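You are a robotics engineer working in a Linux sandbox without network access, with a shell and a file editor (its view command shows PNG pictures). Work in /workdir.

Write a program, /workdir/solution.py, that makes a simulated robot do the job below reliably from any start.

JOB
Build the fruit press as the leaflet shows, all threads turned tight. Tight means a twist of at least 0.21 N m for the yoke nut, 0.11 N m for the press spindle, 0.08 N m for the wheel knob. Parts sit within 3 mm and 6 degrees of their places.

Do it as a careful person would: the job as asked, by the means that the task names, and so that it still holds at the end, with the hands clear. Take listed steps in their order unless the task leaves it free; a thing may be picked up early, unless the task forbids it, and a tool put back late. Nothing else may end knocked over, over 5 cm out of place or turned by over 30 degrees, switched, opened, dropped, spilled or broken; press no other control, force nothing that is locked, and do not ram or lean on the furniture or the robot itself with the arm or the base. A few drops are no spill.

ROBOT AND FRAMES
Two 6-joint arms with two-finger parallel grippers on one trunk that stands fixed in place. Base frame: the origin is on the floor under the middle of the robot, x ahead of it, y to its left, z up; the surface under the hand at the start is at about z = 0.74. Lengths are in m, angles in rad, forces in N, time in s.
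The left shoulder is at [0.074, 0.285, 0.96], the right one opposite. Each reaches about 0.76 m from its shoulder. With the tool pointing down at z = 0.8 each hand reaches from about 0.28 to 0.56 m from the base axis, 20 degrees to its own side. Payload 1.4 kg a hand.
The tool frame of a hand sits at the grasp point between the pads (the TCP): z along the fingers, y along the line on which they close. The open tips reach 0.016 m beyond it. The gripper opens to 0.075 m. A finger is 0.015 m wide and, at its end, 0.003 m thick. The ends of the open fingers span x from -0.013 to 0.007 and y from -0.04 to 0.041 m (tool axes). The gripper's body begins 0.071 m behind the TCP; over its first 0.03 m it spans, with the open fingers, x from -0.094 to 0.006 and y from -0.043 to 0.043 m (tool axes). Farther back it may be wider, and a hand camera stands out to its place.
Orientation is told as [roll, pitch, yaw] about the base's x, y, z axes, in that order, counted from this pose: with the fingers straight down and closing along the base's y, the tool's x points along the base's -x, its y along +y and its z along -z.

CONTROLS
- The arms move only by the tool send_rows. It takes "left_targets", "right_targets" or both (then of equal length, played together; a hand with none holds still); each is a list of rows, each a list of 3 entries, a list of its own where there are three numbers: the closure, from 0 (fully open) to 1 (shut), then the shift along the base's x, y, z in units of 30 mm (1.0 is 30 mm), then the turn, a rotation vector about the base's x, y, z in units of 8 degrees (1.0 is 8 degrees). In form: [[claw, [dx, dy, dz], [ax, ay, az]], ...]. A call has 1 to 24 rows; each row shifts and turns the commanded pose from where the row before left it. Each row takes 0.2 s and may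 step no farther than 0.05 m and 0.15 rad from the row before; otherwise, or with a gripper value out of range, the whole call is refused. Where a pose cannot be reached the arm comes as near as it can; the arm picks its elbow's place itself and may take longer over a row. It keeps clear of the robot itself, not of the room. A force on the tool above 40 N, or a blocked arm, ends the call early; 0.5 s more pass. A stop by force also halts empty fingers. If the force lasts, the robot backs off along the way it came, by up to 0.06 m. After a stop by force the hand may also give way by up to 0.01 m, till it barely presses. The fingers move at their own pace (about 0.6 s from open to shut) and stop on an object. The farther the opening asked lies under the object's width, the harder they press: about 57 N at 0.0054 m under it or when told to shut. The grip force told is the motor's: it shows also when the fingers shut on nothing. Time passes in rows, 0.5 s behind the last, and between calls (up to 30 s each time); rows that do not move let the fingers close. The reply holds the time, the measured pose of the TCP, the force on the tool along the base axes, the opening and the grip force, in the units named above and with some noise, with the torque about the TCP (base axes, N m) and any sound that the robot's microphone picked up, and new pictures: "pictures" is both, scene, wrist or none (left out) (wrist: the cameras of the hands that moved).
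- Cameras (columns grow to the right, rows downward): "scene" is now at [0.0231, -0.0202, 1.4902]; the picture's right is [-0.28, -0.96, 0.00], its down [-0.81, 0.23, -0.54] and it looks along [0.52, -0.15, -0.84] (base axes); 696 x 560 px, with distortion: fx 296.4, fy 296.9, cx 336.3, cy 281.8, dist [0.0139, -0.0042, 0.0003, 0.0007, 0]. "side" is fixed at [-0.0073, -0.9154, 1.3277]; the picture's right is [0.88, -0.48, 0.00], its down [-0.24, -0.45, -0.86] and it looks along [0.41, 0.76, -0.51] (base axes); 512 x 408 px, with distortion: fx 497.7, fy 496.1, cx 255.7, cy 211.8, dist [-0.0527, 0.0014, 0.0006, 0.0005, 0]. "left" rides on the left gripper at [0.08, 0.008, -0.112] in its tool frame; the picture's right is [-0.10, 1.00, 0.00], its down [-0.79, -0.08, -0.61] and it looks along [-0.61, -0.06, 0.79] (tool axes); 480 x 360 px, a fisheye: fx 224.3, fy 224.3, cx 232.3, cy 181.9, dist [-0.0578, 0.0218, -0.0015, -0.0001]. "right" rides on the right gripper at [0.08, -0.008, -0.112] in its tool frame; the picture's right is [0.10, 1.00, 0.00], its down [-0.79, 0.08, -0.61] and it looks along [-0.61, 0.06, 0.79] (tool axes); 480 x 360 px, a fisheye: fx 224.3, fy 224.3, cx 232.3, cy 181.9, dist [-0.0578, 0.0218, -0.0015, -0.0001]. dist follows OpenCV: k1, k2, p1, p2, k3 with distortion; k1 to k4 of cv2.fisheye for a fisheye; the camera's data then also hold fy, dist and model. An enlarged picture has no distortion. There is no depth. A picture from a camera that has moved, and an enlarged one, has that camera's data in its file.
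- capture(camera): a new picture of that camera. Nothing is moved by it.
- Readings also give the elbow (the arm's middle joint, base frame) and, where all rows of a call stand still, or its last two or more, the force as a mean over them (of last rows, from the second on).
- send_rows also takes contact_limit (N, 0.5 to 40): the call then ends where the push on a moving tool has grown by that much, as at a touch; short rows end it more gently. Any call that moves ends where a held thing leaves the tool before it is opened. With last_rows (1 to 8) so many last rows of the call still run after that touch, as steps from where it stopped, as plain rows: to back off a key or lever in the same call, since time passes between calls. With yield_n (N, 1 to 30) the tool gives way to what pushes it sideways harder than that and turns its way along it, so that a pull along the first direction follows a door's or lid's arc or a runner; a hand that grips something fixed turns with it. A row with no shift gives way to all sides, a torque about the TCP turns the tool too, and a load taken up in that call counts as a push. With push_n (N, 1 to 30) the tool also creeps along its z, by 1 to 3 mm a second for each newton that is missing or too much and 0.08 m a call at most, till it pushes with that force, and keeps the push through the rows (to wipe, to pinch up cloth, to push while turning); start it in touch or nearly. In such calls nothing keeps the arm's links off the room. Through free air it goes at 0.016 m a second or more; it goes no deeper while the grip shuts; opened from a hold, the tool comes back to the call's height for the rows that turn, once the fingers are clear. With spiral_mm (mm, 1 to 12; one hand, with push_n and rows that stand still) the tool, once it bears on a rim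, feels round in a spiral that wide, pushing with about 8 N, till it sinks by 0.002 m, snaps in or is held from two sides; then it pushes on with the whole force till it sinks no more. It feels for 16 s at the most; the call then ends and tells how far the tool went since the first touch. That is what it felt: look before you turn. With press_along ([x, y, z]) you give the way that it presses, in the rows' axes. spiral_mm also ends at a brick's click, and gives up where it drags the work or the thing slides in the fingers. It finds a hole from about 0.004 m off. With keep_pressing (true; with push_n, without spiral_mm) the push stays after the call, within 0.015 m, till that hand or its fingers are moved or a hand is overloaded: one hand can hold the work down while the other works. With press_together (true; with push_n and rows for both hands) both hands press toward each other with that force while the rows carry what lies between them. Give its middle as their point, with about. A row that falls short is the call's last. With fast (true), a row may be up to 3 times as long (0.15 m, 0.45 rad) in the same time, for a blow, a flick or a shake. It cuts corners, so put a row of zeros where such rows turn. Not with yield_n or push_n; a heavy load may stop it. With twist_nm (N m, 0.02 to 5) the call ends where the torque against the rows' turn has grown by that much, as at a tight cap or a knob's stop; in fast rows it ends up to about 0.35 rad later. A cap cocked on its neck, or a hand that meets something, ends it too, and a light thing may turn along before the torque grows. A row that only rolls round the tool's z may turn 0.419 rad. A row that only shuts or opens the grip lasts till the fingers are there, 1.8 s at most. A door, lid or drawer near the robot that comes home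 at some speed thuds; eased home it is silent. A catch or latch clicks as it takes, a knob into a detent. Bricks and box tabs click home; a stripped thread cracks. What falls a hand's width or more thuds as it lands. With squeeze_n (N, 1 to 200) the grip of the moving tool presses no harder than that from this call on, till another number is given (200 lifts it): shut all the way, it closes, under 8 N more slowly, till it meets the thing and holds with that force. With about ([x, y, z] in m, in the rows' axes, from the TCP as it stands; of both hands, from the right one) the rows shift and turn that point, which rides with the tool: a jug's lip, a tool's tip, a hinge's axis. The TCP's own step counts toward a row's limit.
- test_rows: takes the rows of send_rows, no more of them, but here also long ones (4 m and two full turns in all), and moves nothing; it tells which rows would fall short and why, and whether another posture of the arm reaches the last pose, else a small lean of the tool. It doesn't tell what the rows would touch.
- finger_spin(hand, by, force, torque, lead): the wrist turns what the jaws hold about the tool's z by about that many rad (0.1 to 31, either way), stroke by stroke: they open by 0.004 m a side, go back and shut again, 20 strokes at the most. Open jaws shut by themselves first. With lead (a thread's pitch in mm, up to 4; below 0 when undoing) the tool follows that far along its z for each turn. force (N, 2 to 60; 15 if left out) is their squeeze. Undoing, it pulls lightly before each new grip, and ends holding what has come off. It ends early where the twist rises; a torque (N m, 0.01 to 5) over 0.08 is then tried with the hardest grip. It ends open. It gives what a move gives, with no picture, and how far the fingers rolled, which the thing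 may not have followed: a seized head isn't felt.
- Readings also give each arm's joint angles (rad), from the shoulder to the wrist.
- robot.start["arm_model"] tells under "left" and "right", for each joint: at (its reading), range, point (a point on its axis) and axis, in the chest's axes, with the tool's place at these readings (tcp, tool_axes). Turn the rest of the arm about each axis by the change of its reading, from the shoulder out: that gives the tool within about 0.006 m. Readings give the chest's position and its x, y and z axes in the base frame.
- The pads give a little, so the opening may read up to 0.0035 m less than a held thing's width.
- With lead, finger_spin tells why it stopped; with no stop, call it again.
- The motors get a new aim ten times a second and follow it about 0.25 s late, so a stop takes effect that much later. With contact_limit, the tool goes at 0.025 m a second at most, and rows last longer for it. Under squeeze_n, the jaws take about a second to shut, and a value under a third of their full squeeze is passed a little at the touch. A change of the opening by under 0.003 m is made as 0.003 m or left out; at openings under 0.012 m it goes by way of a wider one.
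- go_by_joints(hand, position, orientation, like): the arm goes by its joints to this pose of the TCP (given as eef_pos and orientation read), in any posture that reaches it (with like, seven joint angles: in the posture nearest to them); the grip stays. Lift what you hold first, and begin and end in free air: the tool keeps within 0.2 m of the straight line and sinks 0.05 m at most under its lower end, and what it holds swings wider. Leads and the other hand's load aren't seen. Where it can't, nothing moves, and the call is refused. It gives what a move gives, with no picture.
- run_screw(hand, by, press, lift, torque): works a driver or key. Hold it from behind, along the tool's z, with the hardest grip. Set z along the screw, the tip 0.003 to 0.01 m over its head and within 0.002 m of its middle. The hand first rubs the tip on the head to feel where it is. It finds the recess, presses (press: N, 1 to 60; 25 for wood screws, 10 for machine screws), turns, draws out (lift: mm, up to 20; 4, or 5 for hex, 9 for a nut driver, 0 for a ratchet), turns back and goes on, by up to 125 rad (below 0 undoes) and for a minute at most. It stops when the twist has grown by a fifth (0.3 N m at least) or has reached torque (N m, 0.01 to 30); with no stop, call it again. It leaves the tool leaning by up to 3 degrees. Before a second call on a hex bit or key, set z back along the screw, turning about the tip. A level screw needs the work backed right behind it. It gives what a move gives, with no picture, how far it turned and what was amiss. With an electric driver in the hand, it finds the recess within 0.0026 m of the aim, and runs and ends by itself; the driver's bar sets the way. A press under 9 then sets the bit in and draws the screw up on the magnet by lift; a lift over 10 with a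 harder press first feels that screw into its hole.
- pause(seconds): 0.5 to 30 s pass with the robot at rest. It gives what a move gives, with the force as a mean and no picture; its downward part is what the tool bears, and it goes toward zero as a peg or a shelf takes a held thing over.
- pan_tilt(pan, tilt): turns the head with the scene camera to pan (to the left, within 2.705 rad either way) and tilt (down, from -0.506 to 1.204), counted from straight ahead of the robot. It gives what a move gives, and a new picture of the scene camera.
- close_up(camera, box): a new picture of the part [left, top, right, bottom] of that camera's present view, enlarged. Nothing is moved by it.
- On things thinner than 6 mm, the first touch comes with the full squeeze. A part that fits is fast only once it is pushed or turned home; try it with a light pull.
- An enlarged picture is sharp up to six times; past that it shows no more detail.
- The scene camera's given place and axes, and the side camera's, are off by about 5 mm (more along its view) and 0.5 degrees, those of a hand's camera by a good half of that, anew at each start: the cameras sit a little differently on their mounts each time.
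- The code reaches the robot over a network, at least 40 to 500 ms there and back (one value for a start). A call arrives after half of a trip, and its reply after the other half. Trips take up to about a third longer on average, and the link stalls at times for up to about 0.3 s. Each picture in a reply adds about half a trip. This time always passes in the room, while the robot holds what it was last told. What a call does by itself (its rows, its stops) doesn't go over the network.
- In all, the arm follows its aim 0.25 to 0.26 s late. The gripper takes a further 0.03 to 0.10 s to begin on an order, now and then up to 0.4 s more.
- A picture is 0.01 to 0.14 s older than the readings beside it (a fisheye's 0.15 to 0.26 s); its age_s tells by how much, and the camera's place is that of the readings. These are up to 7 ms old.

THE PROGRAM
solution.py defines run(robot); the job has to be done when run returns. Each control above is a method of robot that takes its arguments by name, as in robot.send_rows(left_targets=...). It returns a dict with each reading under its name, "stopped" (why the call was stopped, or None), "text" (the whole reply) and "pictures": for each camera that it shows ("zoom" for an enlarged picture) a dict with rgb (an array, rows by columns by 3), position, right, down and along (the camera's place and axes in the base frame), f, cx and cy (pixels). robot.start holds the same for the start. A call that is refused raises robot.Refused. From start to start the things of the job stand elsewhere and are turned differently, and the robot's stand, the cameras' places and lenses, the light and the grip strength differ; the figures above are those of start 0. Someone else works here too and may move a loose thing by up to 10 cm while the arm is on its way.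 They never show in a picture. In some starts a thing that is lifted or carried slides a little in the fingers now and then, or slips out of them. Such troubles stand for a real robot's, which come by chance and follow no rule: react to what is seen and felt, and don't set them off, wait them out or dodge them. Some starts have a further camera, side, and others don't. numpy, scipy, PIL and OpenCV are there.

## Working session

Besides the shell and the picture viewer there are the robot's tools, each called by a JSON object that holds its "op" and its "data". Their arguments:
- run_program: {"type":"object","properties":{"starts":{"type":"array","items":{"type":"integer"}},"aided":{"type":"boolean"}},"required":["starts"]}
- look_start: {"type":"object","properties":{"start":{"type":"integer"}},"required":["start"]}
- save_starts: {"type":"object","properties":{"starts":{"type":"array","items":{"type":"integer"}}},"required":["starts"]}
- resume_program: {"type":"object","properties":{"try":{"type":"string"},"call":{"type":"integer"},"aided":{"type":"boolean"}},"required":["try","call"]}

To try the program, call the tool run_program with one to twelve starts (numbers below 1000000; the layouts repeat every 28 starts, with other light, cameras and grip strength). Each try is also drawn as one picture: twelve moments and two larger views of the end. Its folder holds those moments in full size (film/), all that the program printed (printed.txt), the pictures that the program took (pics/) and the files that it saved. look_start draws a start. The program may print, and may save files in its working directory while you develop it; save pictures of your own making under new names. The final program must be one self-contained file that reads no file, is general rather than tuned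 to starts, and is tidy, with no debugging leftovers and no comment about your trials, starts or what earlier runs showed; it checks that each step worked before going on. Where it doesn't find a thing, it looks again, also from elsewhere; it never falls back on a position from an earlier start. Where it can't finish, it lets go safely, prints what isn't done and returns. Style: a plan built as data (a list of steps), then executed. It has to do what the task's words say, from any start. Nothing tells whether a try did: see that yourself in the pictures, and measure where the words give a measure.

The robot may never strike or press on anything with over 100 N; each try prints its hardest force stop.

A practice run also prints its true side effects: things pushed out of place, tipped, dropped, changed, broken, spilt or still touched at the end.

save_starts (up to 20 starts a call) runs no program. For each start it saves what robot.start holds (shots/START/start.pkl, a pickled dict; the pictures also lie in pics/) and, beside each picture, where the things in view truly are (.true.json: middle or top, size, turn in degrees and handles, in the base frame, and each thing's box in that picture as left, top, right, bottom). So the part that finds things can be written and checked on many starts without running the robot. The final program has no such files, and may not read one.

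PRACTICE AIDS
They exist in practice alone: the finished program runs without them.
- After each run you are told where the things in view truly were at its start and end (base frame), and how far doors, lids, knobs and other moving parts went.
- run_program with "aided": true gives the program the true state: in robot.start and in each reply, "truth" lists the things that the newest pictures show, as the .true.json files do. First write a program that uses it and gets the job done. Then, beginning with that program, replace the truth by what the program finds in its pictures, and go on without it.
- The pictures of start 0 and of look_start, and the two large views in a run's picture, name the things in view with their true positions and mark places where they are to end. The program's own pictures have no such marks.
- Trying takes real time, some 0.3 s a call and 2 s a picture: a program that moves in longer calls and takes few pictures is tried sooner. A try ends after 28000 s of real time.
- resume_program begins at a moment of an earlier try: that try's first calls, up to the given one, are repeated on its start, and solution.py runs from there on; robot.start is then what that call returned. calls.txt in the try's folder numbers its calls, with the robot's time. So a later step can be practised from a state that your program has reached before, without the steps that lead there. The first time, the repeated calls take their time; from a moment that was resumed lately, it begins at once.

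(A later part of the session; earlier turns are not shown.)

```bash
cd /workdir; cat src/h_arm.py src/k_plan.py
```

```text
# ---------------------------------------------------------------- the hand

PAD = np.array([0.5, 0, -10]) * MM      # the middle of the pads
WIDEST = 75 * MM
FINGER_SECTIONS = ((-16, 4, 2.8), (0, 17, 5), (12, 29, 8), (30, 47, 14), (70, 95, 26))     # z, back edge, thickness
FINGER_OUTLINE = np.array([(35, 0, 28), (25.1, 0, 14), (17.8, 0, 2), (9.2, 0, -8), (4, 0, -13.6), (-7, 0, -13.6),
                           (-7, 2.7, -13.6), (-7, 3.7, -8), (-7, 5, -1), (-7, 6.2, 6), (-7, 7.7, 14), (-7, 11.9, 24)])


def finger_shape(side):
    return Shape([hull([(x, side * y, z) for z, back, thickness in pair for x in (-7, back) for y in (0, thickness)])
                  for pair in zip(FINGER_SECTIONS, FINGER_SECTIONS[1:])])


FINGERS = {side: finger_shape(side) for side in (-1, 1)}
FINGER_TIPS = {side: Shape(FINGERS[side].solids[:1]).cloud(2.5 * MM) for side in (-1, 1)}
FINGER_BACKS = {side: Shape(FINGERS[side].solids[1:]).cloud(6 * MM) for side in (-1, 1)}
PALM = Shape([prism(rectangle(100, 86), 70, 101, place=at(44), show=''), prism(30, 101, 190, place=at(44), show='')])
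CAMERA = Shape([prism(rectangle(34, 44), 108, 140, place=at(-86)), prism(rectangle(84, 20), 112, 130, place=at(-28))])
PALM_CLOUD = np.vstack([PALM.cloud(9 * MM), CAMERA.cloud(7 * MM)])


def hand_clouds(opening):
    """Points on the fingertips, and on the rest of the hand."""
    tips, backs = (np.vstack([cloud[side] + [0, side * opening / 2, 0] for side in cloud])
                   for cloud in (FINGER_TIPS, FINGER_BACKS))
    return tips, np.vstack([backs, PALM_CLOUD])


# ---------------------------------------------------------------- an arm

class Calibration:
    """Where a hand truly is at given motor angles: a Kalman filter on the arm's errors, fed by the hand's camera."""
    OFFSET, PLAY, SCALE, DRIFT, STAND, TOOL = (slice(6 * k, 6 * k + 6) for k in range(6))
    MIDDLE, PIVOT = np.array([0, 0.3, 1.5, 1.2, 0, 0]), pose((0.45, -0.1, TABLE_Z))
    WANDER = np.array([2, 2.5, 3, 4, 4, 4]) * 1e-3

    def __init__(self, hand):
        self.hand, self.last, self.looks = hand, self.MIDDLE, 0
        self.errors = np.zeros(36)
        self.errors[self.PLAY] = -0.004
        self.covariance = np.diag(np.r_[np.array([1.2, 1.2, 1.5, 2.5, 2.5, 2.5]) * DEG, [0.004] * 6, [0.008] * 6,
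                                        self.WANDER, doubt((6, 6, 1.5), (0.1, 0.1, 0.5)), doubt(1, 0.3)] ** 2)

    def _stand(self):
        return self.PIVOT @ offset(self.errors[self.STAND]) @ inv(self.PIVOT)

    def _true(self, joints):
        e = self.errors
        return joints + e[self.OFFSET] + e[self.DRIFT] + e[self.SCALE] * (joints - self.MIDDLE)

    def pose_at(self, joints):
        return self._stand() @ forward(self.hand, self._true(joints)) @ offset(self.errors[self.TOOL])

    def joints_for(self, T):
        true = inverse(self.hand, inv(self._stand()) @ T @ inv(offset(self.errors[self.TOOL])))
        return true - (self._true(true) - true) / (1 + self.errors[self.SCALE])

    def freedom(self, motors, sides):
        """Readies the filter for a picture; gives how far the hand may be from where it is thought to be."""
        kept = np.ones(36)
        kept[self.DRIFT] = 0.9 * np.exp(-norm(motors - self.last) / 0.6)
        self.errors, self.covariance, self.last = self.errors * kept, self.covariance * np.outer(kept, kept), motors
        self.covariance[self.DRIFT, self.DRIFT] += np.diag(self.WANDER ** 2 * (1 - kept[self.DRIFT] ** 2))
        joints = motors + self.errors[self.PLAY] * sides
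        T = self.pose_at(joints)
        J = np.kron(np.eye(2), T[:3, :3].T) @ jacobian(self.hand, self._true(joints))
        self._rates = np.hstack([J, J * sides, J * (joints - self.MIDDLE), J, adjoint(inv(T) @ self.PIVOT), np.eye(6)])
        return Freedom(T, np.linalg.cholesky(self._rates @ self.covariance @ self._rates.T
                                             + np.diag(doubt(0.1, 0.03) ** 2)))

    def learn(self, sides, free, amounts, covariance):
        """Takes in the fit of the freedom that was given out last."""
        gain = self.covariance @ self._rates.T @ inv(free.spread).T
        seen = free.motion(amounts) @ free.pivot
        for _ in range(2):
            miss = twist_of(inv(self.pose_at(self.last + self.errors[self.PLAY] * sides)) @ seen)
            self.errors = self.errors + gain @ np.linalg.solve(free.spread, miss)
        self.covariance = self.covariance - gain @ (np.eye(6) - covariance) @ gain.T
        self.looks += 1


class Blocked(Failed):
    """A move ended early."""


class FellShort(Blocked):
    """The arm could not follow the way that it was told."""


class Arm:
    """Moves one arm. Friction and play make each joint trail its command on the side it last moved from."""
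    FRICTION = np.array([5, 15, 12, 9, 7, 7]) * 1e-3        # rad
    STIFFNESS = np.array([80, 80, 80, 10, 10, 10])          # N m / rad
    BACK_OFF = np.array([6, 8, 8, 10, 10, 10]) * 1e-3       # rad

    def __init__(self, robot, hand):
        self.robot, self.hand, self.calibration = robot, hand, Calibration(hand)
        self.sides, self.closure, self.parked, self.mount_known = np.zeros(6), 0.0, False, False
        self.held = self.held_width = None      # the thing in the hand, and its width between the pads
        self.hold = self.first_hold = None      # its pose in the hand: as last seen, and as it was taken
        self.take(robot.start)
        self.target = self.farthest = self.joints
        self.aim = self.unladen_aim = forward(hand, self.motors)        # the command, with and without a load's sag
        self.lens = View(robot.start['pictures'][hand])
        self.mount = inv(self.aim) @ self.lens.pose

    def take(self, reply):
        roll, pitch, yaw = reply[f'{self.hand}_orientation']
        self.motors = inverse(self.hand, pose(reply[f'{self.hand}_eef_pos'], rz(yaw) @ ry(pitch) @ rx(roll)))
        self.opening = reply[f'{self.hand}_width']
        self.force, self.moment = (np.array(reply[f'{self.hand}_{name}']) for name in ('force', 'moment'))
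        return reply

    @property
    def play(self):
        return self.calibration.errors[Calibration.PLAY]

    @property
    def joints(self):
        return self.motors + self.play * self.sides

    @property
    def pose(self):
        return self.calibration.pose_at(self.joints)

    @property
    def emptied(self):
        """Whether the thing that it held has slipped out."""
        return self.held is not None and self.opening < self.held_width - 4.5 * MM

    def joints_for(self, T):
        return self.calibration.joints_for(T)

    def _rows(self, command, fast):
        """The rows from the present aim to the pose at these motor angles."""
        goal = forward(self.hand, np.clip(command, JOINT_LOW - [0, 0, 0.1, 0, 0, 0], JOINT_HIGH))
        shift, turn = goal[:3, 3] - self.aim[:3, 3], rlog(goal[:3, :3] @ self.aim[:3, :3].T)
        count = int(max(norm(shift) / 0.0495, norm(turn) / 0.149) / (3 if fast else 1)) + 1
        self.aim, self.unladen_aim = goal, pose(self.unladen_aim[:3, 3] + shift, rexp(turn) @ self.unladen_aim[:3, :3])
        return [[self.closure, (shift / count / 0.03).tolist(), (turn / count / (8 * DEG)).tolist()]] * count

    def _command(self, joints, lead=0.0):
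        return joints + (self.FRICTION - self.play) * self.sides + lead

    def lead_for(self, joints, force):
        """How far the commands have to lead these joint angles for the hand to push with that force."""
        return jacobian(self.hand, joints)[:3].T @ force / self.STIFFNESS

    def _send(self, rows, lead=0.0, **options):
        for first in range(0, len(rows), 24):
            reply = self.take(self.robot.send_rows(**{f'{self.hand}_targets': rows[first:first + 24]}, **options))
            if reply['stopped'] or 'out of reach' in reply['text']:
                goal = self.calibration.pose_at(self.target)
                self.resume(1.0, 0.0 if reply['stopped'] else lead)
                self.unladen_aim = self.aim
                if reply['stopped']:
                    self.take(self.robot.pause(seconds=1))
                    raise Blocked(f"the {self.hand} arm {reply['stopped']}")
                if self.miss(goal) > 0.015 or np.any(lead):
                    raise FellShort(f'the {self.hand} arm falls short')
                return

    def resume(self, share, lead=0.0):
        """After a move through free air: takes the place where the arm came to rest as that of its command."""
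        self.aim = blend(self.aim, forward(self.hand, self._command(self.joints, lead)), share)
        self.target = self.farthest = self.joints
        if not self.held:
            self.unladen_aim = self.aim

    def relax(self):
        """Stays in place, but neither pushes nor bears a load any longer."""
        self.aim, self.target, self.farthest = self.unladen_aim, self.joints, self.joints
        self.follow([self.joints])

    def _rest(self):
        return [self.closure, [0, 0, 0], [0, 0, 0]]

    def follow(self, path, exact=True, lead=0.0, still=0, jaws=None, **options):
        """Goes through these joint angles, after setting the jaws. lead is added to the commands, to bear a force."""
        rows, self.parked = [], False
        if jaws is not None:
            self.set_opening(jaws)
            rows.append(self._rest())
        for joints in path:
            sides = np.where((joints - self.farthest) * self.sides < -0.002, -self.sides, self.sides)
            sides = np.where(sides == 0, np.sign(joints - self.target), sides)
            self.farthest = np.where((joints - self.farthest) * sides > 0, joints, self.farthest)
            turned, self.sides = (sides != self.sides).any(), sides
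            if turned and exact:
                rows += self._rows(self._command(self.target, lead), options.get('fast'))
            rows += self._rows(self._command(joints, lead), options.get('fast'))
            self.target = joints
        self._send(rows + [self._rest()] * still, lead=lead, **options)

    def straight(self, T, step=0.02, start=()):
        """The joint angles along a straight way to T from the last target, or from the end of the path start."""
        start = self.calibration.pose_at([self.target, *start][-1])
        twist = twist_of(inv(start) @ T)
        count = int(max(norm(twist[:3]) / step, norm(twist[3:]) / 0.1)) + 1
        path = self.joints_for(np.array([blend(start, T, (k + 1) / count) for k in range(count)]))
        if joint_room(path[-1]) < -0.05:
            raise Failed(f'the {self.hand} arm does not reach that far')
        return list(path[joint_room(path) >= -0.05])

    def line_up(self, T, height, step):
        """The joint angles from T straight up by that height, or as far as the arm reaches."""
        heights = np.linspace(0, height, int(np.ceil(height / step - 1e-6)) + 1)
        line = self.joints_for(np.array([raised(T, z) for z in heights]))
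        return list(line[:1 + np.argmax(np.r_[joint_room(line[1:]), -1] < 0)])

    def lift(self, height, step=8 * MM):
        self.follow(self.line_up(self.calibration.pose_at(self.target), max(height, 0), step)[1:], still=1)

    def run_up(self, T):
        """The last two steps to T, such that each joint arrives the way it will go on when the hand is lowered."""
        joints = self.joints_for(T)
        onward = self.joints_for(raised(T, -0.01)) - joints
        sides = np.where(np.abs(onward) > 0.002, np.sign(onward), [1, 1, 1, -1, -1, 1])
        return [joints - sides * self.BACK_OFF, joints]

    def miss(self, T):
        """How far the pads, and what they hold, are from where they would be with the hand at T."""
        points = np.vstack([PAD, apply(self.hold, self.held.kind.shape.skin[::9])]) if self.held else PAD[None]
        return norm(apply(self.pose, points) - apply(T, points), axis=1).max()

    def arrive(self, path, T):
        """Goes along the path and on to T, which is in free air."""
        self.follow([*path, *self.run_up(T)], exact=False, still=1)
        self.resume(0.4 if self.miss(T) < 2.5 * MM else 0.8)

    def descent(self, T, height):
        """The joint angles from that height over T slowly down to T."""
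        line = self.line_up(T, height, 3 * MM)
        return [self.run_up(self.calibration.pose_at(line[-1]))[0], *line[::-1]]

    def come_down(self, T, height=12 * MM):
        """Goes to that height over T, and from there down to T."""
        descent = self.descent(T, height)
        top, now = self.calibration.pose_at(descent[1]), self.calibration.pose_at(self.target)
        below = top[2, 3] - now[2, 3]
        way = self.line_up(now, below, max(6 * MM, below / 4))[1:] if below > 4 * MM else []
        self.follow([*way, *self.straight(top, start=way[-1:])[:-1], *descent], still=1)

    def settle(self, T, tolerance, tries=2):
        """Brings the hand to T, which is in free air, till it is within the tolerance."""
        for _ in range(tries):
            if self.miss(T) > tolerance:
                self.come_down(T)
                self.resume(0.3 if self.miss(T) < 2.5 * MM else 0.7)

    def set_opening(self, opening):
        """Takes effect with the next move."""
        self.closure = float(np.clip(1 - opening / WIDEST, 0, 1))

    def jaws(self, opening):
        self.set_opening(opening)
        self._send([self._rest()])

    def cloud(self, opening=None):
        """Points all over the hand and what it holds."""
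        held = [apply(self.hold, self.held.kind.shape.skin)] if self.held else []
        return np.vstack([*hand_clouds(opening or self.opening), *held])

    def screens(self):
        """The hand itself, which hides a part of its camera's view."""
        T = self.pose
        return [Item(PALM, T, rides=True)] + [Item(FINGERS[side], T @ pose((0, side * self.opening / 2, 0)), rides=True)
                                              for side in FINGERS]

    def picture(self, points, half):
        """A picture of the hand's camera: the whole, or an enlarged one of that many px around these points."""
        if points is None:
            view = View(self.robot.capture(camera=self.hand)['pictures'][self.hand])
        else:
            self.lens.pose = self.pose @ self.mount
            pixels, room = self.lens.project(points), np.array([165, 150]) - half
            middle = np.clip((pixels.min(0) + pixels.max(0)) / 2, self.lens.centre - room, self.lens.centre + room)
            box = np.r_[middle - half, middle + half].tolist()
            view = View(self.robot.close_up(camera=self.hand, box=box)['pictures']['zoom'])
        view.pose = self.pose @ self.mount
        return view

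    def find_fingers(self):
        """Measures how the camera sits on the hand, by the outline of the fingers."""
        self.jaws(0.07)
        view = self.picture(np.array([apply(self.pose, (0, side * 0.04, 0)) for side in FINGERS]), 80)
        outlines = [Item(Shape([wire((FINGER_OUTLINE + [0, self.opening / MM / 2, 0]) * [1, side, 1])]), self.pose)
                    for side in FINGERS]
        camera = freedom(view.pose, (2, 2, 3), 0.2)
        fit = Fit(view, outlines, camera).search()
        if min(item.match for item in outlines) > 0.55:
            self.mount, self.mount_known = inv(self.pose) @ fit.moved(camera) @ view.pose, True


# ---------------------------------------------------------------- the plan

@dataclass
class Step:
    text: str
    things: list
    places: list                # each thing goes to one of these that is still free; with none, to within reach


def make_plan(world):
    """The steps of the leaflet, in its order."""
    def places(support, poses, gates_mm, thread=None):
        return [Place(support, local, tuple(np.array(gates_mm) * MM), thread) for local in poses]
    base, sieve, spindle = world.base, world.sieve, world.spindle
    pocket_depth, cap_top = SIEVE_TOP - SIEVE_FLOOR, DISH_FLOOR + SIEVE_FLOOR + BLOCK_TOP - CAP_SOCKET + CAP_HEIGHT
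    pockets = places(sieve, around(10, at(STAVE_RING, z=SIEVE_FLOOR)), [(STAVE_LENGTH, 4), (pocket_depth, 1)])
    studs = places(base, around(2, at(POST_X, z=NUT_SEAT)), [(NUT_LEAD_IN, 1.2)],
                   Thread(0.21, (STUD_TOP - NUT_LEAD_IN - NUT_SEAT) * MM, 1.5 * MM))
    spindle_thread = Thread(0.11, (POST_SHOULDER + BUSH_TOP - THREAD_FOOT - SPINDLE_LEAD_IN - cap_top) * MM, 4 * MM)
    knob_thread = Thread(0.08, (SPINDLE_TOP - KNOB_LEAD_IN - HEX_TOP - WHEEL_TOP) * MM, 1.25 * MM)
    return [
        Step('stand the base where the hands reach over it', [base], []),
        Step('lay the sieve in the dish', [sieve], places(base, [at(z=DISH_FLOOR)], [(4.1, 1.5)])),
        Step('stand the ten staves in the pockets', world.staves, pockets),
        Step('set the hoop over the staves', [world.hoop],
             places(sieve, [at(z=SIEVE_FLOOR + STAVE_LENGTH - HOOP_SKIRT)], [(HOOP_SKIRT, 1.5)])),
        Step('lower the block into the basket', [world.block],
             places(sieve, [at(z=SIEVE_FLOOR)], [(STAVE_LENGTH + 3, 3), (pocket_depth, 2.5)])),
        Step('set the cap on the block', [world.cap],
             places(world.block, [at(z=BLOCK_TOP - CAP_SOCKET)], [(CAP_SOCKET, 1)])),
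        Step('lay the yoke on the posts', [world.yoke],
             places(base, [at(z=POST_SHOULDER)], [(STUD_TOP - POST_SHOULDER, 0.6)])),
        Step('screw the two nuts tight', world.nuts, studs),
        Step('screw the spindle down tight', [spindle],
             places(base, [at(z=cap_top)], [(THREAD_FOOT + SPINDLE_LEAD_IN, 1)], spindle_thread)),
        Step('set the wheel on the spindle', [world.wheel],
             places(spindle, [at(z=HEX_TOP)], [(SPINDLE_TOP - HEX_TOP, 2.5), (SQUARE_TOP - HEX_TOP, 0.6)])),
        Step('screw the knob tight', [world.knob],
             places(spindle, [at(z=HEX_TOP + WHEEL_TOP)], [(KNOB_LEAD_IN, 1.2)], knob_thread))]


def run(robot):
    job = Job(robot)
    plan = make_plan(job.world)
    try:
        job.prepare()
        for step in plan:
            job.do(step)
    except (Failed, robot.Refused) as trouble:
        print(f'Stopped: {trouble}.')
    job.retire()
    undone = [step.text for step in plan if job.left(step)]
    print('Not done: ' + '; '.join(undone) if undone else 'The press is built.')
```

```bash
cd /workdir; cat src/a_geometry.py src/c_parts.py
```

```text
"""Builds the fruit press of the leaflet with a two-armed robot.

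Every part has a solid model whose edges are fitted to the pictures. The head camera finds the parts; the hand
cameras measure where a hand truly is, how a part lies in it and where it has to go. The job is a list of steps
(see make_plan); each step is checked before the next one begins.

Hand frame: origin at the grasp point, x away from the hand's camera, y along the closing line, z up the fingers.
"""
import contextlib
import functools
import itertools
from dataclasses import dataclass

import cv2
import numpy as np
from scipy.spatial import ConvexHull
from scipy.spatial.transform import Rotation

MM = 0.001
DEG = np.pi / 180
UP = np.array([0.0, 0.0, 1.0])
TABLE_Z = 0.74
HANDS = ('left', 'right')

inv = np.linalg.inv
norm = np.linalg.norm


class Failed(Exception):
    """Something that the job needs did not work."""


# ---------------------------------------------------------------- poses

def rx(a):
    c, s = np.cos(a), np.sin(a)
    return np.array([[1, 0, 0], [0, c, -s], [0, s, c]])


def ry(a):
    c, s = np.cos(a), np.sin(a)
    return np.array([[c, 0, s], [0, 1, 0], [-s, 0, c]])


def rz(a):
    c, s = np.cos(a), np.sin(a)
    return np.array([[c, -s, 0], [s, c, 0], [0, 0, 1]])


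def rexp(vector):
    return cv2.Rodrigues(np.array(vector, float))[0]


def rlog(R):
    return Rotation.from_matrix(R).as_rotvec()


def pose(p=(0, 0, 0), R=None):
    T = np.eye(4)
    T[:3, 3] = p
    if R is not None:
        T[:3, :3] = R
    return T


def flat(x, y, yaw=0.0, z=TABLE_Z):
    return pose((x, y, z), rz(yaw))


def shifted(T, by):
    return pose(T[:3, 3] + by, T[:3, :3])


def raised(T, by):
    return shifted(T, UP * by)


def apply(T, points):
    return np.asarray(points, float) @ T[:3, :3].T + T[:3, 3]


def offset(twist):
    return pose(twist[:3], rexp(twist[3:]))


def twist_of(T):
    return np.r_[T[:3, 3], rlog(T[:3, :3])]


def adjoint(T):
    """Turns a small twist in the frame T into one in the frame that T is given in."""
    R = T[:3, :3]
    return np.block([[R, np.cross(T[:3, 3], R.T).T], [np.zeros((3, 3)), R]])


def blend(A, B, share):
    turn = rlog(B[:3, :3] @ A[:3, :3].T)
    return pose(A[:3, 3] + share * (B[:3, 3] - A[:3, 3]), rexp(share * turn) @ A[:3, :3])


def yaw_of(T):
    return np.arctan2(T[1, 0] - T[0, 1], T[0, 0] + T[1, 1])


def tilt_of(T):
    return np.arccos(np.clip(T[2, 2], -1, 1))


def wrap(angle, period=2 * np.pi):
    return (angle + period / 2) % period - period / 2


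def heading(angle):
    return np.array([np.cos(angle), np.sin(angle), 0.0])


def bearing(vector):
    return np.arctan2(vector[1], vector[0])


# ---------------------------------------------------------------- arm kinematics
# Joints, alike for both arms: azimuth, shoulder, elbow, wrist pitch, wrist side tilt, roll.

SHOULDER = {'left': np.array([0.06, 0.3, 0.96]), 'right': np.array([0.06, -0.3, 0.96])}
WRIST = np.array([0.044, 0.0, 0.1663])
UPPER_ARM, FOREARM, FOREARM_BEND, WRIST_LINK = 0.264, np.hypot(0.245, 0.06), np.arctan2(0.245, 0.06), 0.074
STRAIGHT_ELBOW = np.pi / 2 - FOREARM_BEND
JOINT_LOW = np.array([-2.58, -1.5359, STRAIGHT_ELBOW + 0.15, -1.5359, -1.5359, -2.0595])
JOINT_HIGH = np.array([2.58, 2.0595, 3.0543, 1.5359, 1.5359, 2.0595])


def chain(hand, q):
    """The hand's pose, and a point on and the direction of each joint's axis."""
    turn, pitch = rz(q[0]), q[1] + q[2] + q[3] - np.pi
    shoulder = SHOULDER[hand] + turn @ [0.02, 0, 0]
    elbow = shoulder + turn @ ry(q[1]) @ UP * UPPER_ARM
    knuckle = elbow + turn @ ry(q[1] + q[2] - STRAIGHT_ELBOW) @ UP * FOREARM
    link = turn @ ry(pitch)
    wrist = knuckle - link[:, 2] * WRIST_LINK
    R = link @ rx(q[4]) @ rz(q[5])
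    points = np.array([SHOULDER[hand], shoulder, elbow, knuckle, wrist, wrist])
    axes = np.array([UP, turn[:, 1], turn[:, 1], turn[:, 1], link[:, 0], R[:, 2]])
    return pose(wrist - R @ WRIST, R), points, axes


def forward(hand, q):
    return chain(hand, q)[0]


def jacobian(hand, q):
    """How the grasp point moves and the hand turns with each joint, in the base's axes."""
    T, points, axes = chain(hand, q)
    return np.vstack([np.cross(axes, T[:3, 3] - points).T, axes.T])


def inverse(hand, T):
    """Joint angles for one or many poses of the hand; beyond the arm's length the elbow comes out bent backwards."""
    wrist = T[..., :3, 3] + T[..., :3, :3] @ WRIST - SHOULDER[hand]
    azimuth = np.arctan2(wrist[..., 1], wrist[..., 0])
    c, s = np.cos(azimuth)[..., None], np.sin(azimuth)[..., None]
    outward, across = c * T[..., 0, :3] + s * T[..., 1, :3], c * T[..., 1, :3] - s * T[..., 0, :3]
    pitch = np.arctan2(outward[..., 2], T[..., 2, 2])
    x = np.hypot(wrist[..., 0], wrist[..., 1]) - 0.02 + WRIST_LINK * np.sin(pitch)
    z = wrist[..., 2] + WRIST_LINK * np.cos(pitch)
    cosine = (x * x + z * z - UPPER_ARM ** 2 - FOREARM ** 2) / (2 * UPPER_ARM * FOREARM)
    bend = np.arccos(np.clip(cosine, -1, 1)) - np.sqrt(np.maximum(2 * cosine - 2, 0))
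    shoulder = np.arctan2(x, z) - np.arctan2(FOREARM * np.sin(bend), UPPER_ARM + FOREARM * np.cos(bend))
    elbow = bend + STRAIGHT_ELBOW
    return np.stack([azimuth, shoulder, elbow, pitch + np.pi - shoulder - elbow,
                     -np.arcsin(np.clip(across[..., 2], -1, 1)), np.arctan2(across[..., 0], across[..., 1])], -1)


def joint_room(q):
    """How far the nearest joint is from its end (rad); 0.1 rad also stand for 0.01 m that the arm can still stretch."""
    bend, least = q[..., 2] - STRAIGHT_ELBOW, JOINT_LOW[2] - STRAIGHT_ELBOW
    stretch = (UPPER_ARM + FOREARM) / 8 * (bend * np.abs(bend) - least ** 2)
    return np.minimum(np.minimum(q - JOINT_LOW + [0, 0, 9, 0, 0, 0], JOINT_HIGH - q).min(-1), 10 * stretch)


# ---------------------------------------------------------------- the parts (mm)

POST_X, POST_SHOULDER, STUD_TOP, DISH_FLOOR = 94.2, 142.0, 172.0, 22.0
SIEVE_FLOOR, SIEVE_TOP, STAVE_RING, STAVE_LENGTH = 3.0, 18.0, 50.0, 76.0
HOOP_SKIRT, BLOCK_TOP, CAP_SOCKET, CAP_HEIGHT, YOKE_TOP, BUSH_TOP = 12.0, 84.0, 13.5, 17.0, 16.0, 24.0
THREAD_FOOT, HEX_FOOT, HEX_TOP, SQUARE_TOP, SPINDLE_TOP, WHEEL_TOP = 33.5, 64.2, 82.5, 94.8, 108.0, 13.0
RACK_FLOOR, HOLDER_FLOOR, NUT_SEAT = 8.0, 7.5, POST_SHOULDER + YOKE_TOP
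NUT_LEAD_IN, SPINDLE_LEAD_IN, KNOB_LEAD_IN = 6.0, 3.7, 5.0

# log(red / green) and log(blue / green), less the table's; how far they may stray; how pale they may get
COLOURS = {'table': (0, 0, 0.12, 0), 'cream': (0.14, -0.23, 0.07, 0.7), 'steel': (0.12, -0.13, 0.05, 0.8),
           'green': (-0.42, -0.25, 0.2, 0.5), 'wood': (0.41, -0.52, 0.11, 0.55), 'brown': (0.42, -0.33, 0.12, 0.6),
           'copper': (0.62, -0.55, 0.14, 0.4), 'brass': (0.32, -1.1, 0.17, 0.35), 'red': (1.4, -0.3, 0.3, 0.45),
           'black': (0.1, -0.1, 0.12, 0.7)}


def around(count, place, phase=0.0):
    """Copies of a place, evenly turned about z."""
    return [at(R=rz(phase + 2 * np.pi * k / count)) @ place for k in range(count)]


def base_shape():
    """Which of its two like sides bears the spout is left open."""
    solids = [prism(79.8, 18.5, 33, 75.1, show='tT'), prism(75.1, 3, DISH_FLOOR, show='t')]
    solids += [prism(rectangle(4.4, 11), DISH_FLOOR, 25.6, place=place, show='tb')
               for place in around(4, at(64.4), np.pi / 4)]
    for side in around(2, at()):
        solids += [prism(5, 0, 22, place=side @ at(0, -80, 17, rx(np.pi / 2)), show=''),
                   prism(rectangle(31.4, 28.5), 0, 20.8, place=side @ at(93.7), show='tb'),
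                   prism(7.4, 20.8, POST_SHOULDER, place=side @ at(POST_X)),
                   prism(3.8, POST_SHOULDER, STUD_TOP, place=side @ at(POST_X), show='ts')]
    return Shape(solids)


def sieve_shape():
    side = np.array([[45.6, 12.4], [54.4, 12.4]])
    wedge = np.vstack([side, (side * [1, -1] @ rz(np.pi / 5)[:2, :2].T)[::-1]])
    walls = ((57.4, 55.9, SIEVE_TOP, 'tbsT'), (55.9, 54.4, 16.4, 'T'), (45.6, 44.1, 16.4, 'tb'), (44.1, 42.6, SIEVE_TOP, 'tTBS'))
    return Shape([prism(60.4, 0, SIEVE_FLOOR, show='t')]
                 + [prism(polygon(10, outer), SIEVE_FLOOR, top, polygon(10, inner), show=show)
                    for outer, inner, top, show in walls]
                 + [prism(wedge, SIEVE_FLOOR, 17, place=place, show='t') for place in around(10, at())])


def rack_shape():
    return Shape([prism(rectangle(95.7, 272.4), 0, RACK_FLOOR, show='b'),
                  prism(rectangle(46.5, 272.4), RACK_FLOOR, 23.7, show='ts')]
                 + [prism(rectangle(14.9, 272.4), RACK_FLOOR, 23.7, place=place, show='ts')
                    for place in around(2, at(40.4))])


def yoke_shape():
    bar = prism(rectangle(214.3, 26), 0, YOKE_TOP)
    bar.mark(4.4, around(2, at(POST_X, z=YOKE_TOP)))
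    return Shape([bar, prism(12.6, YOKE_TOP, BUSH_TOP, 8.8, show='tbsT')])


def spindle_shape():
    return Shape([prism(5.8, 0, THREAD_FOOT, show='bs'), prism(6.9, THREAD_FOOT, HEX_FOOT, show='s'),
                  prism(polygon(6, 10.8), HEX_FOOT, HEX_TOP), prism(rectangle(9, 9), HEX_TOP, SQUARE_TOP),
                  prism(2.4, SQUARE_TOP, SPINDLE_TOP)])


def wheel_shape():
    return Shape([prism(46.3, 1.5, WHEEL_TOP, 38.1), prism(rectangle(20, 20), 0, WHEEL_TOP, rectangle(11.2, 11.2))]
                 + [prism(rectangle(28, 7.2), 2.9, 9.5, place=place, show='tb') for place in around(4, at(24))])


def collared_shape(collar, collar_height, hole, *solids, evidence):
    """A round part whose underside has a collar around a hole."""
    foot = prism(collar, 0, collar_height)
    foot.mark(hole, [at()])
    return Shape([foot, *solids], evidence)


def pinch(x, y, z, axis_deg, width):
    """A place for the pads: a frame between them whose y is the closing line, and the width there."""
    return at(x, y, z, rz((axis_deg - 90) * DEG)), width * MM


@dataclass(eq=False)
class Kind:
    """What is known of a part before it is seen."""
    name: str
    shape: Shape
    colours: tuple
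    looks: int               # turns about z at which it looks the same; 0 where it is round
    folds: int               # turns about z at which it fits the hand and its place
    pinches: tuple = ()
    twins: int = 1           # further turns at which it looks much the same
    rests: tuple = ()        # how else than upright it may lie on the table
    makeshifts: tuple = ()   # pinches that only do for bringing it to where it is taken anew
    topples: bool = False    # whether it stands badly on the bare table
    leans: tuple = ()        # how it may lean on other things after a fall

    @property
    def flips(self):
        return any(R[2, 2] < -0.9 for R in self.rests)


ANY_WAY_UP = (ry(np.pi / 2), ry(np.pi))
BASE = Kind('base', base_shape(), ('cream', 'green', 'steel'), 2, 2,
            tuple(pinch(*77.5 * heading(angle * DEG)[:2], 31, angle, 4.7) for angle in range(30, 151, 10)), 2)
SIEVE = Kind('sieve', sieve_shape(), ('steel',), 10, 10, (pinch(STAVE_RING, 0, 11, 0, 14.8), pinch(STAVE_RING, 0, 14, 0, 14.8)))
STAVE = Kind('stave', Shape([prism(rectangle(7.8, 23.6), 0, STAVE_LENGTH)], (0.48, 0.3)), ('wood',), 2, 2,
             (pinch(0, 0, 70, 0, 8),), rests=(ry(np.pi / 2), rx(np.pi / 2)),
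             makeshifts=(*(pinch(x, 0, 68, 90, 23.6) for x in (0, 4, 6.5)), *(pinch(0, y, 68, 0, 8) for y in (8, 14))),
             topples=True, leans=tuple(turn(lean * DEG) for turn in (ry, rx) for lean in (72, 50, 25)))
HOOP = Kind('hoop', Shape([prism(polygon(10, 58.4), HOOP_SKIRT, 14.9, polygon(10, 45.6), show='tTB'),
                           prism(polygon(10, 58.4), 0, HOOP_SKIRT, polygon(10, 55), show='bs')]),
            ('steel',), 10, 10, (pinch(52.2, 0, 13, 0, 12.7),))
BLOCK = Kind('block', Shape([prism(40.1, 0, 13.5), prism(13.8, 13.5, BLOCK_TOP)]), ('wood',), 0, 24,
             (pinch(0, 0, 76, 0, 27.6),), rests=(ry(110.5 * DEG),))
CAP = Kind('cap', collared_shape(17.2, CAP_HEIGHT, 14.8, evidence=(0.48, 0.36)), ('copper',), 0, 24,
           (pinch(0, 0, 12, 0, 34.2),), rests=ANY_WAY_UP, makeshifts=(pinch(0, 0, 5, 0, 34.2),))
YOKE = Kind('yoke', yoke_shape(), ('green', 'brass'), 2, 2, (pinch(0, 0, 11, 90, 26),), rests=(rx(np.pi / 2),),
            makeshifts=(*(pinch(0, 0, z, 0, 25.2) for z in (23, 26)), *(pinch(x, 0, 12, 90, 26) for x in (28, 45))))
NUT = Kind('nut', collared_shape(8.1, 4, 4.5, prism(14.4, 4, 15.4, 4.4, show='tbsT'), evidence=(0.41, 0.31)), ('brass',), 0, 24,
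           (pinch(0, 0, 10.5, 0, 29.4),), rests=ANY_WAY_UP, makeshifts=(pinch(0, 0, 5, 0, 29.4),))
SPINDLE = Kind('spindle', spindle_shape(), ('steel',), 2, 6, (pinch(0, 0, 75, 0, 21.6),), 12, (ry(85.5 * DEG),),
               (pinch(0, 0, 75, 30, 23.5),), topples=True)
WHEEL = Kind('wheel', wheel_shape(), ('red',), 4, 4, (pinch(29.8, 29.8, 11, 45, 8.6),))
KNOB = Kind('knob', collared_shape(8, 2.3, 3, prism(13.4, 2.3, 14.6), evidence=(0.34, 0.25)),
            ('black',), 0, 24, (pinch(0, 0, 10.5, 0, 26.4),), rests=ANY_WAY_UP, makeshifts=(pinch(0, 0, 4.3, 0, 26.4),))
RACK = Kind('rack', rack_shape(), ('brown', 'wood'), 2, 2)
HOLDER = Kind('holder', Shape([prism(rectangle(59.2, 59.2), 0, HOLDER_FLOOR, show='tb'),
                               prism(15.7, HOLDER_FLOOR, 33.4, 6.4, show='tbsT')]), ('brown',), 4, 4)

LEAST_MATCH = {BASE: 0.45, RACK: 0.5, SIEVE: 0.5, HOOP: 0.6, BLOCK: 0.7, YOKE: 0.7, HOLDER: 0.5, WHEEL: 0.48, CAP: 0.78,
               NUT: 0.62, KNOB: 0.66, STAVE: 0.7, SPINDLE: 0.6}      # share of edges that have to be in a picture
RACK_SLOTS = [at(row, 55 * k, RACK_FLOOR) for row in (-28.1, 28.1) for k in range(-2, 3)]
```

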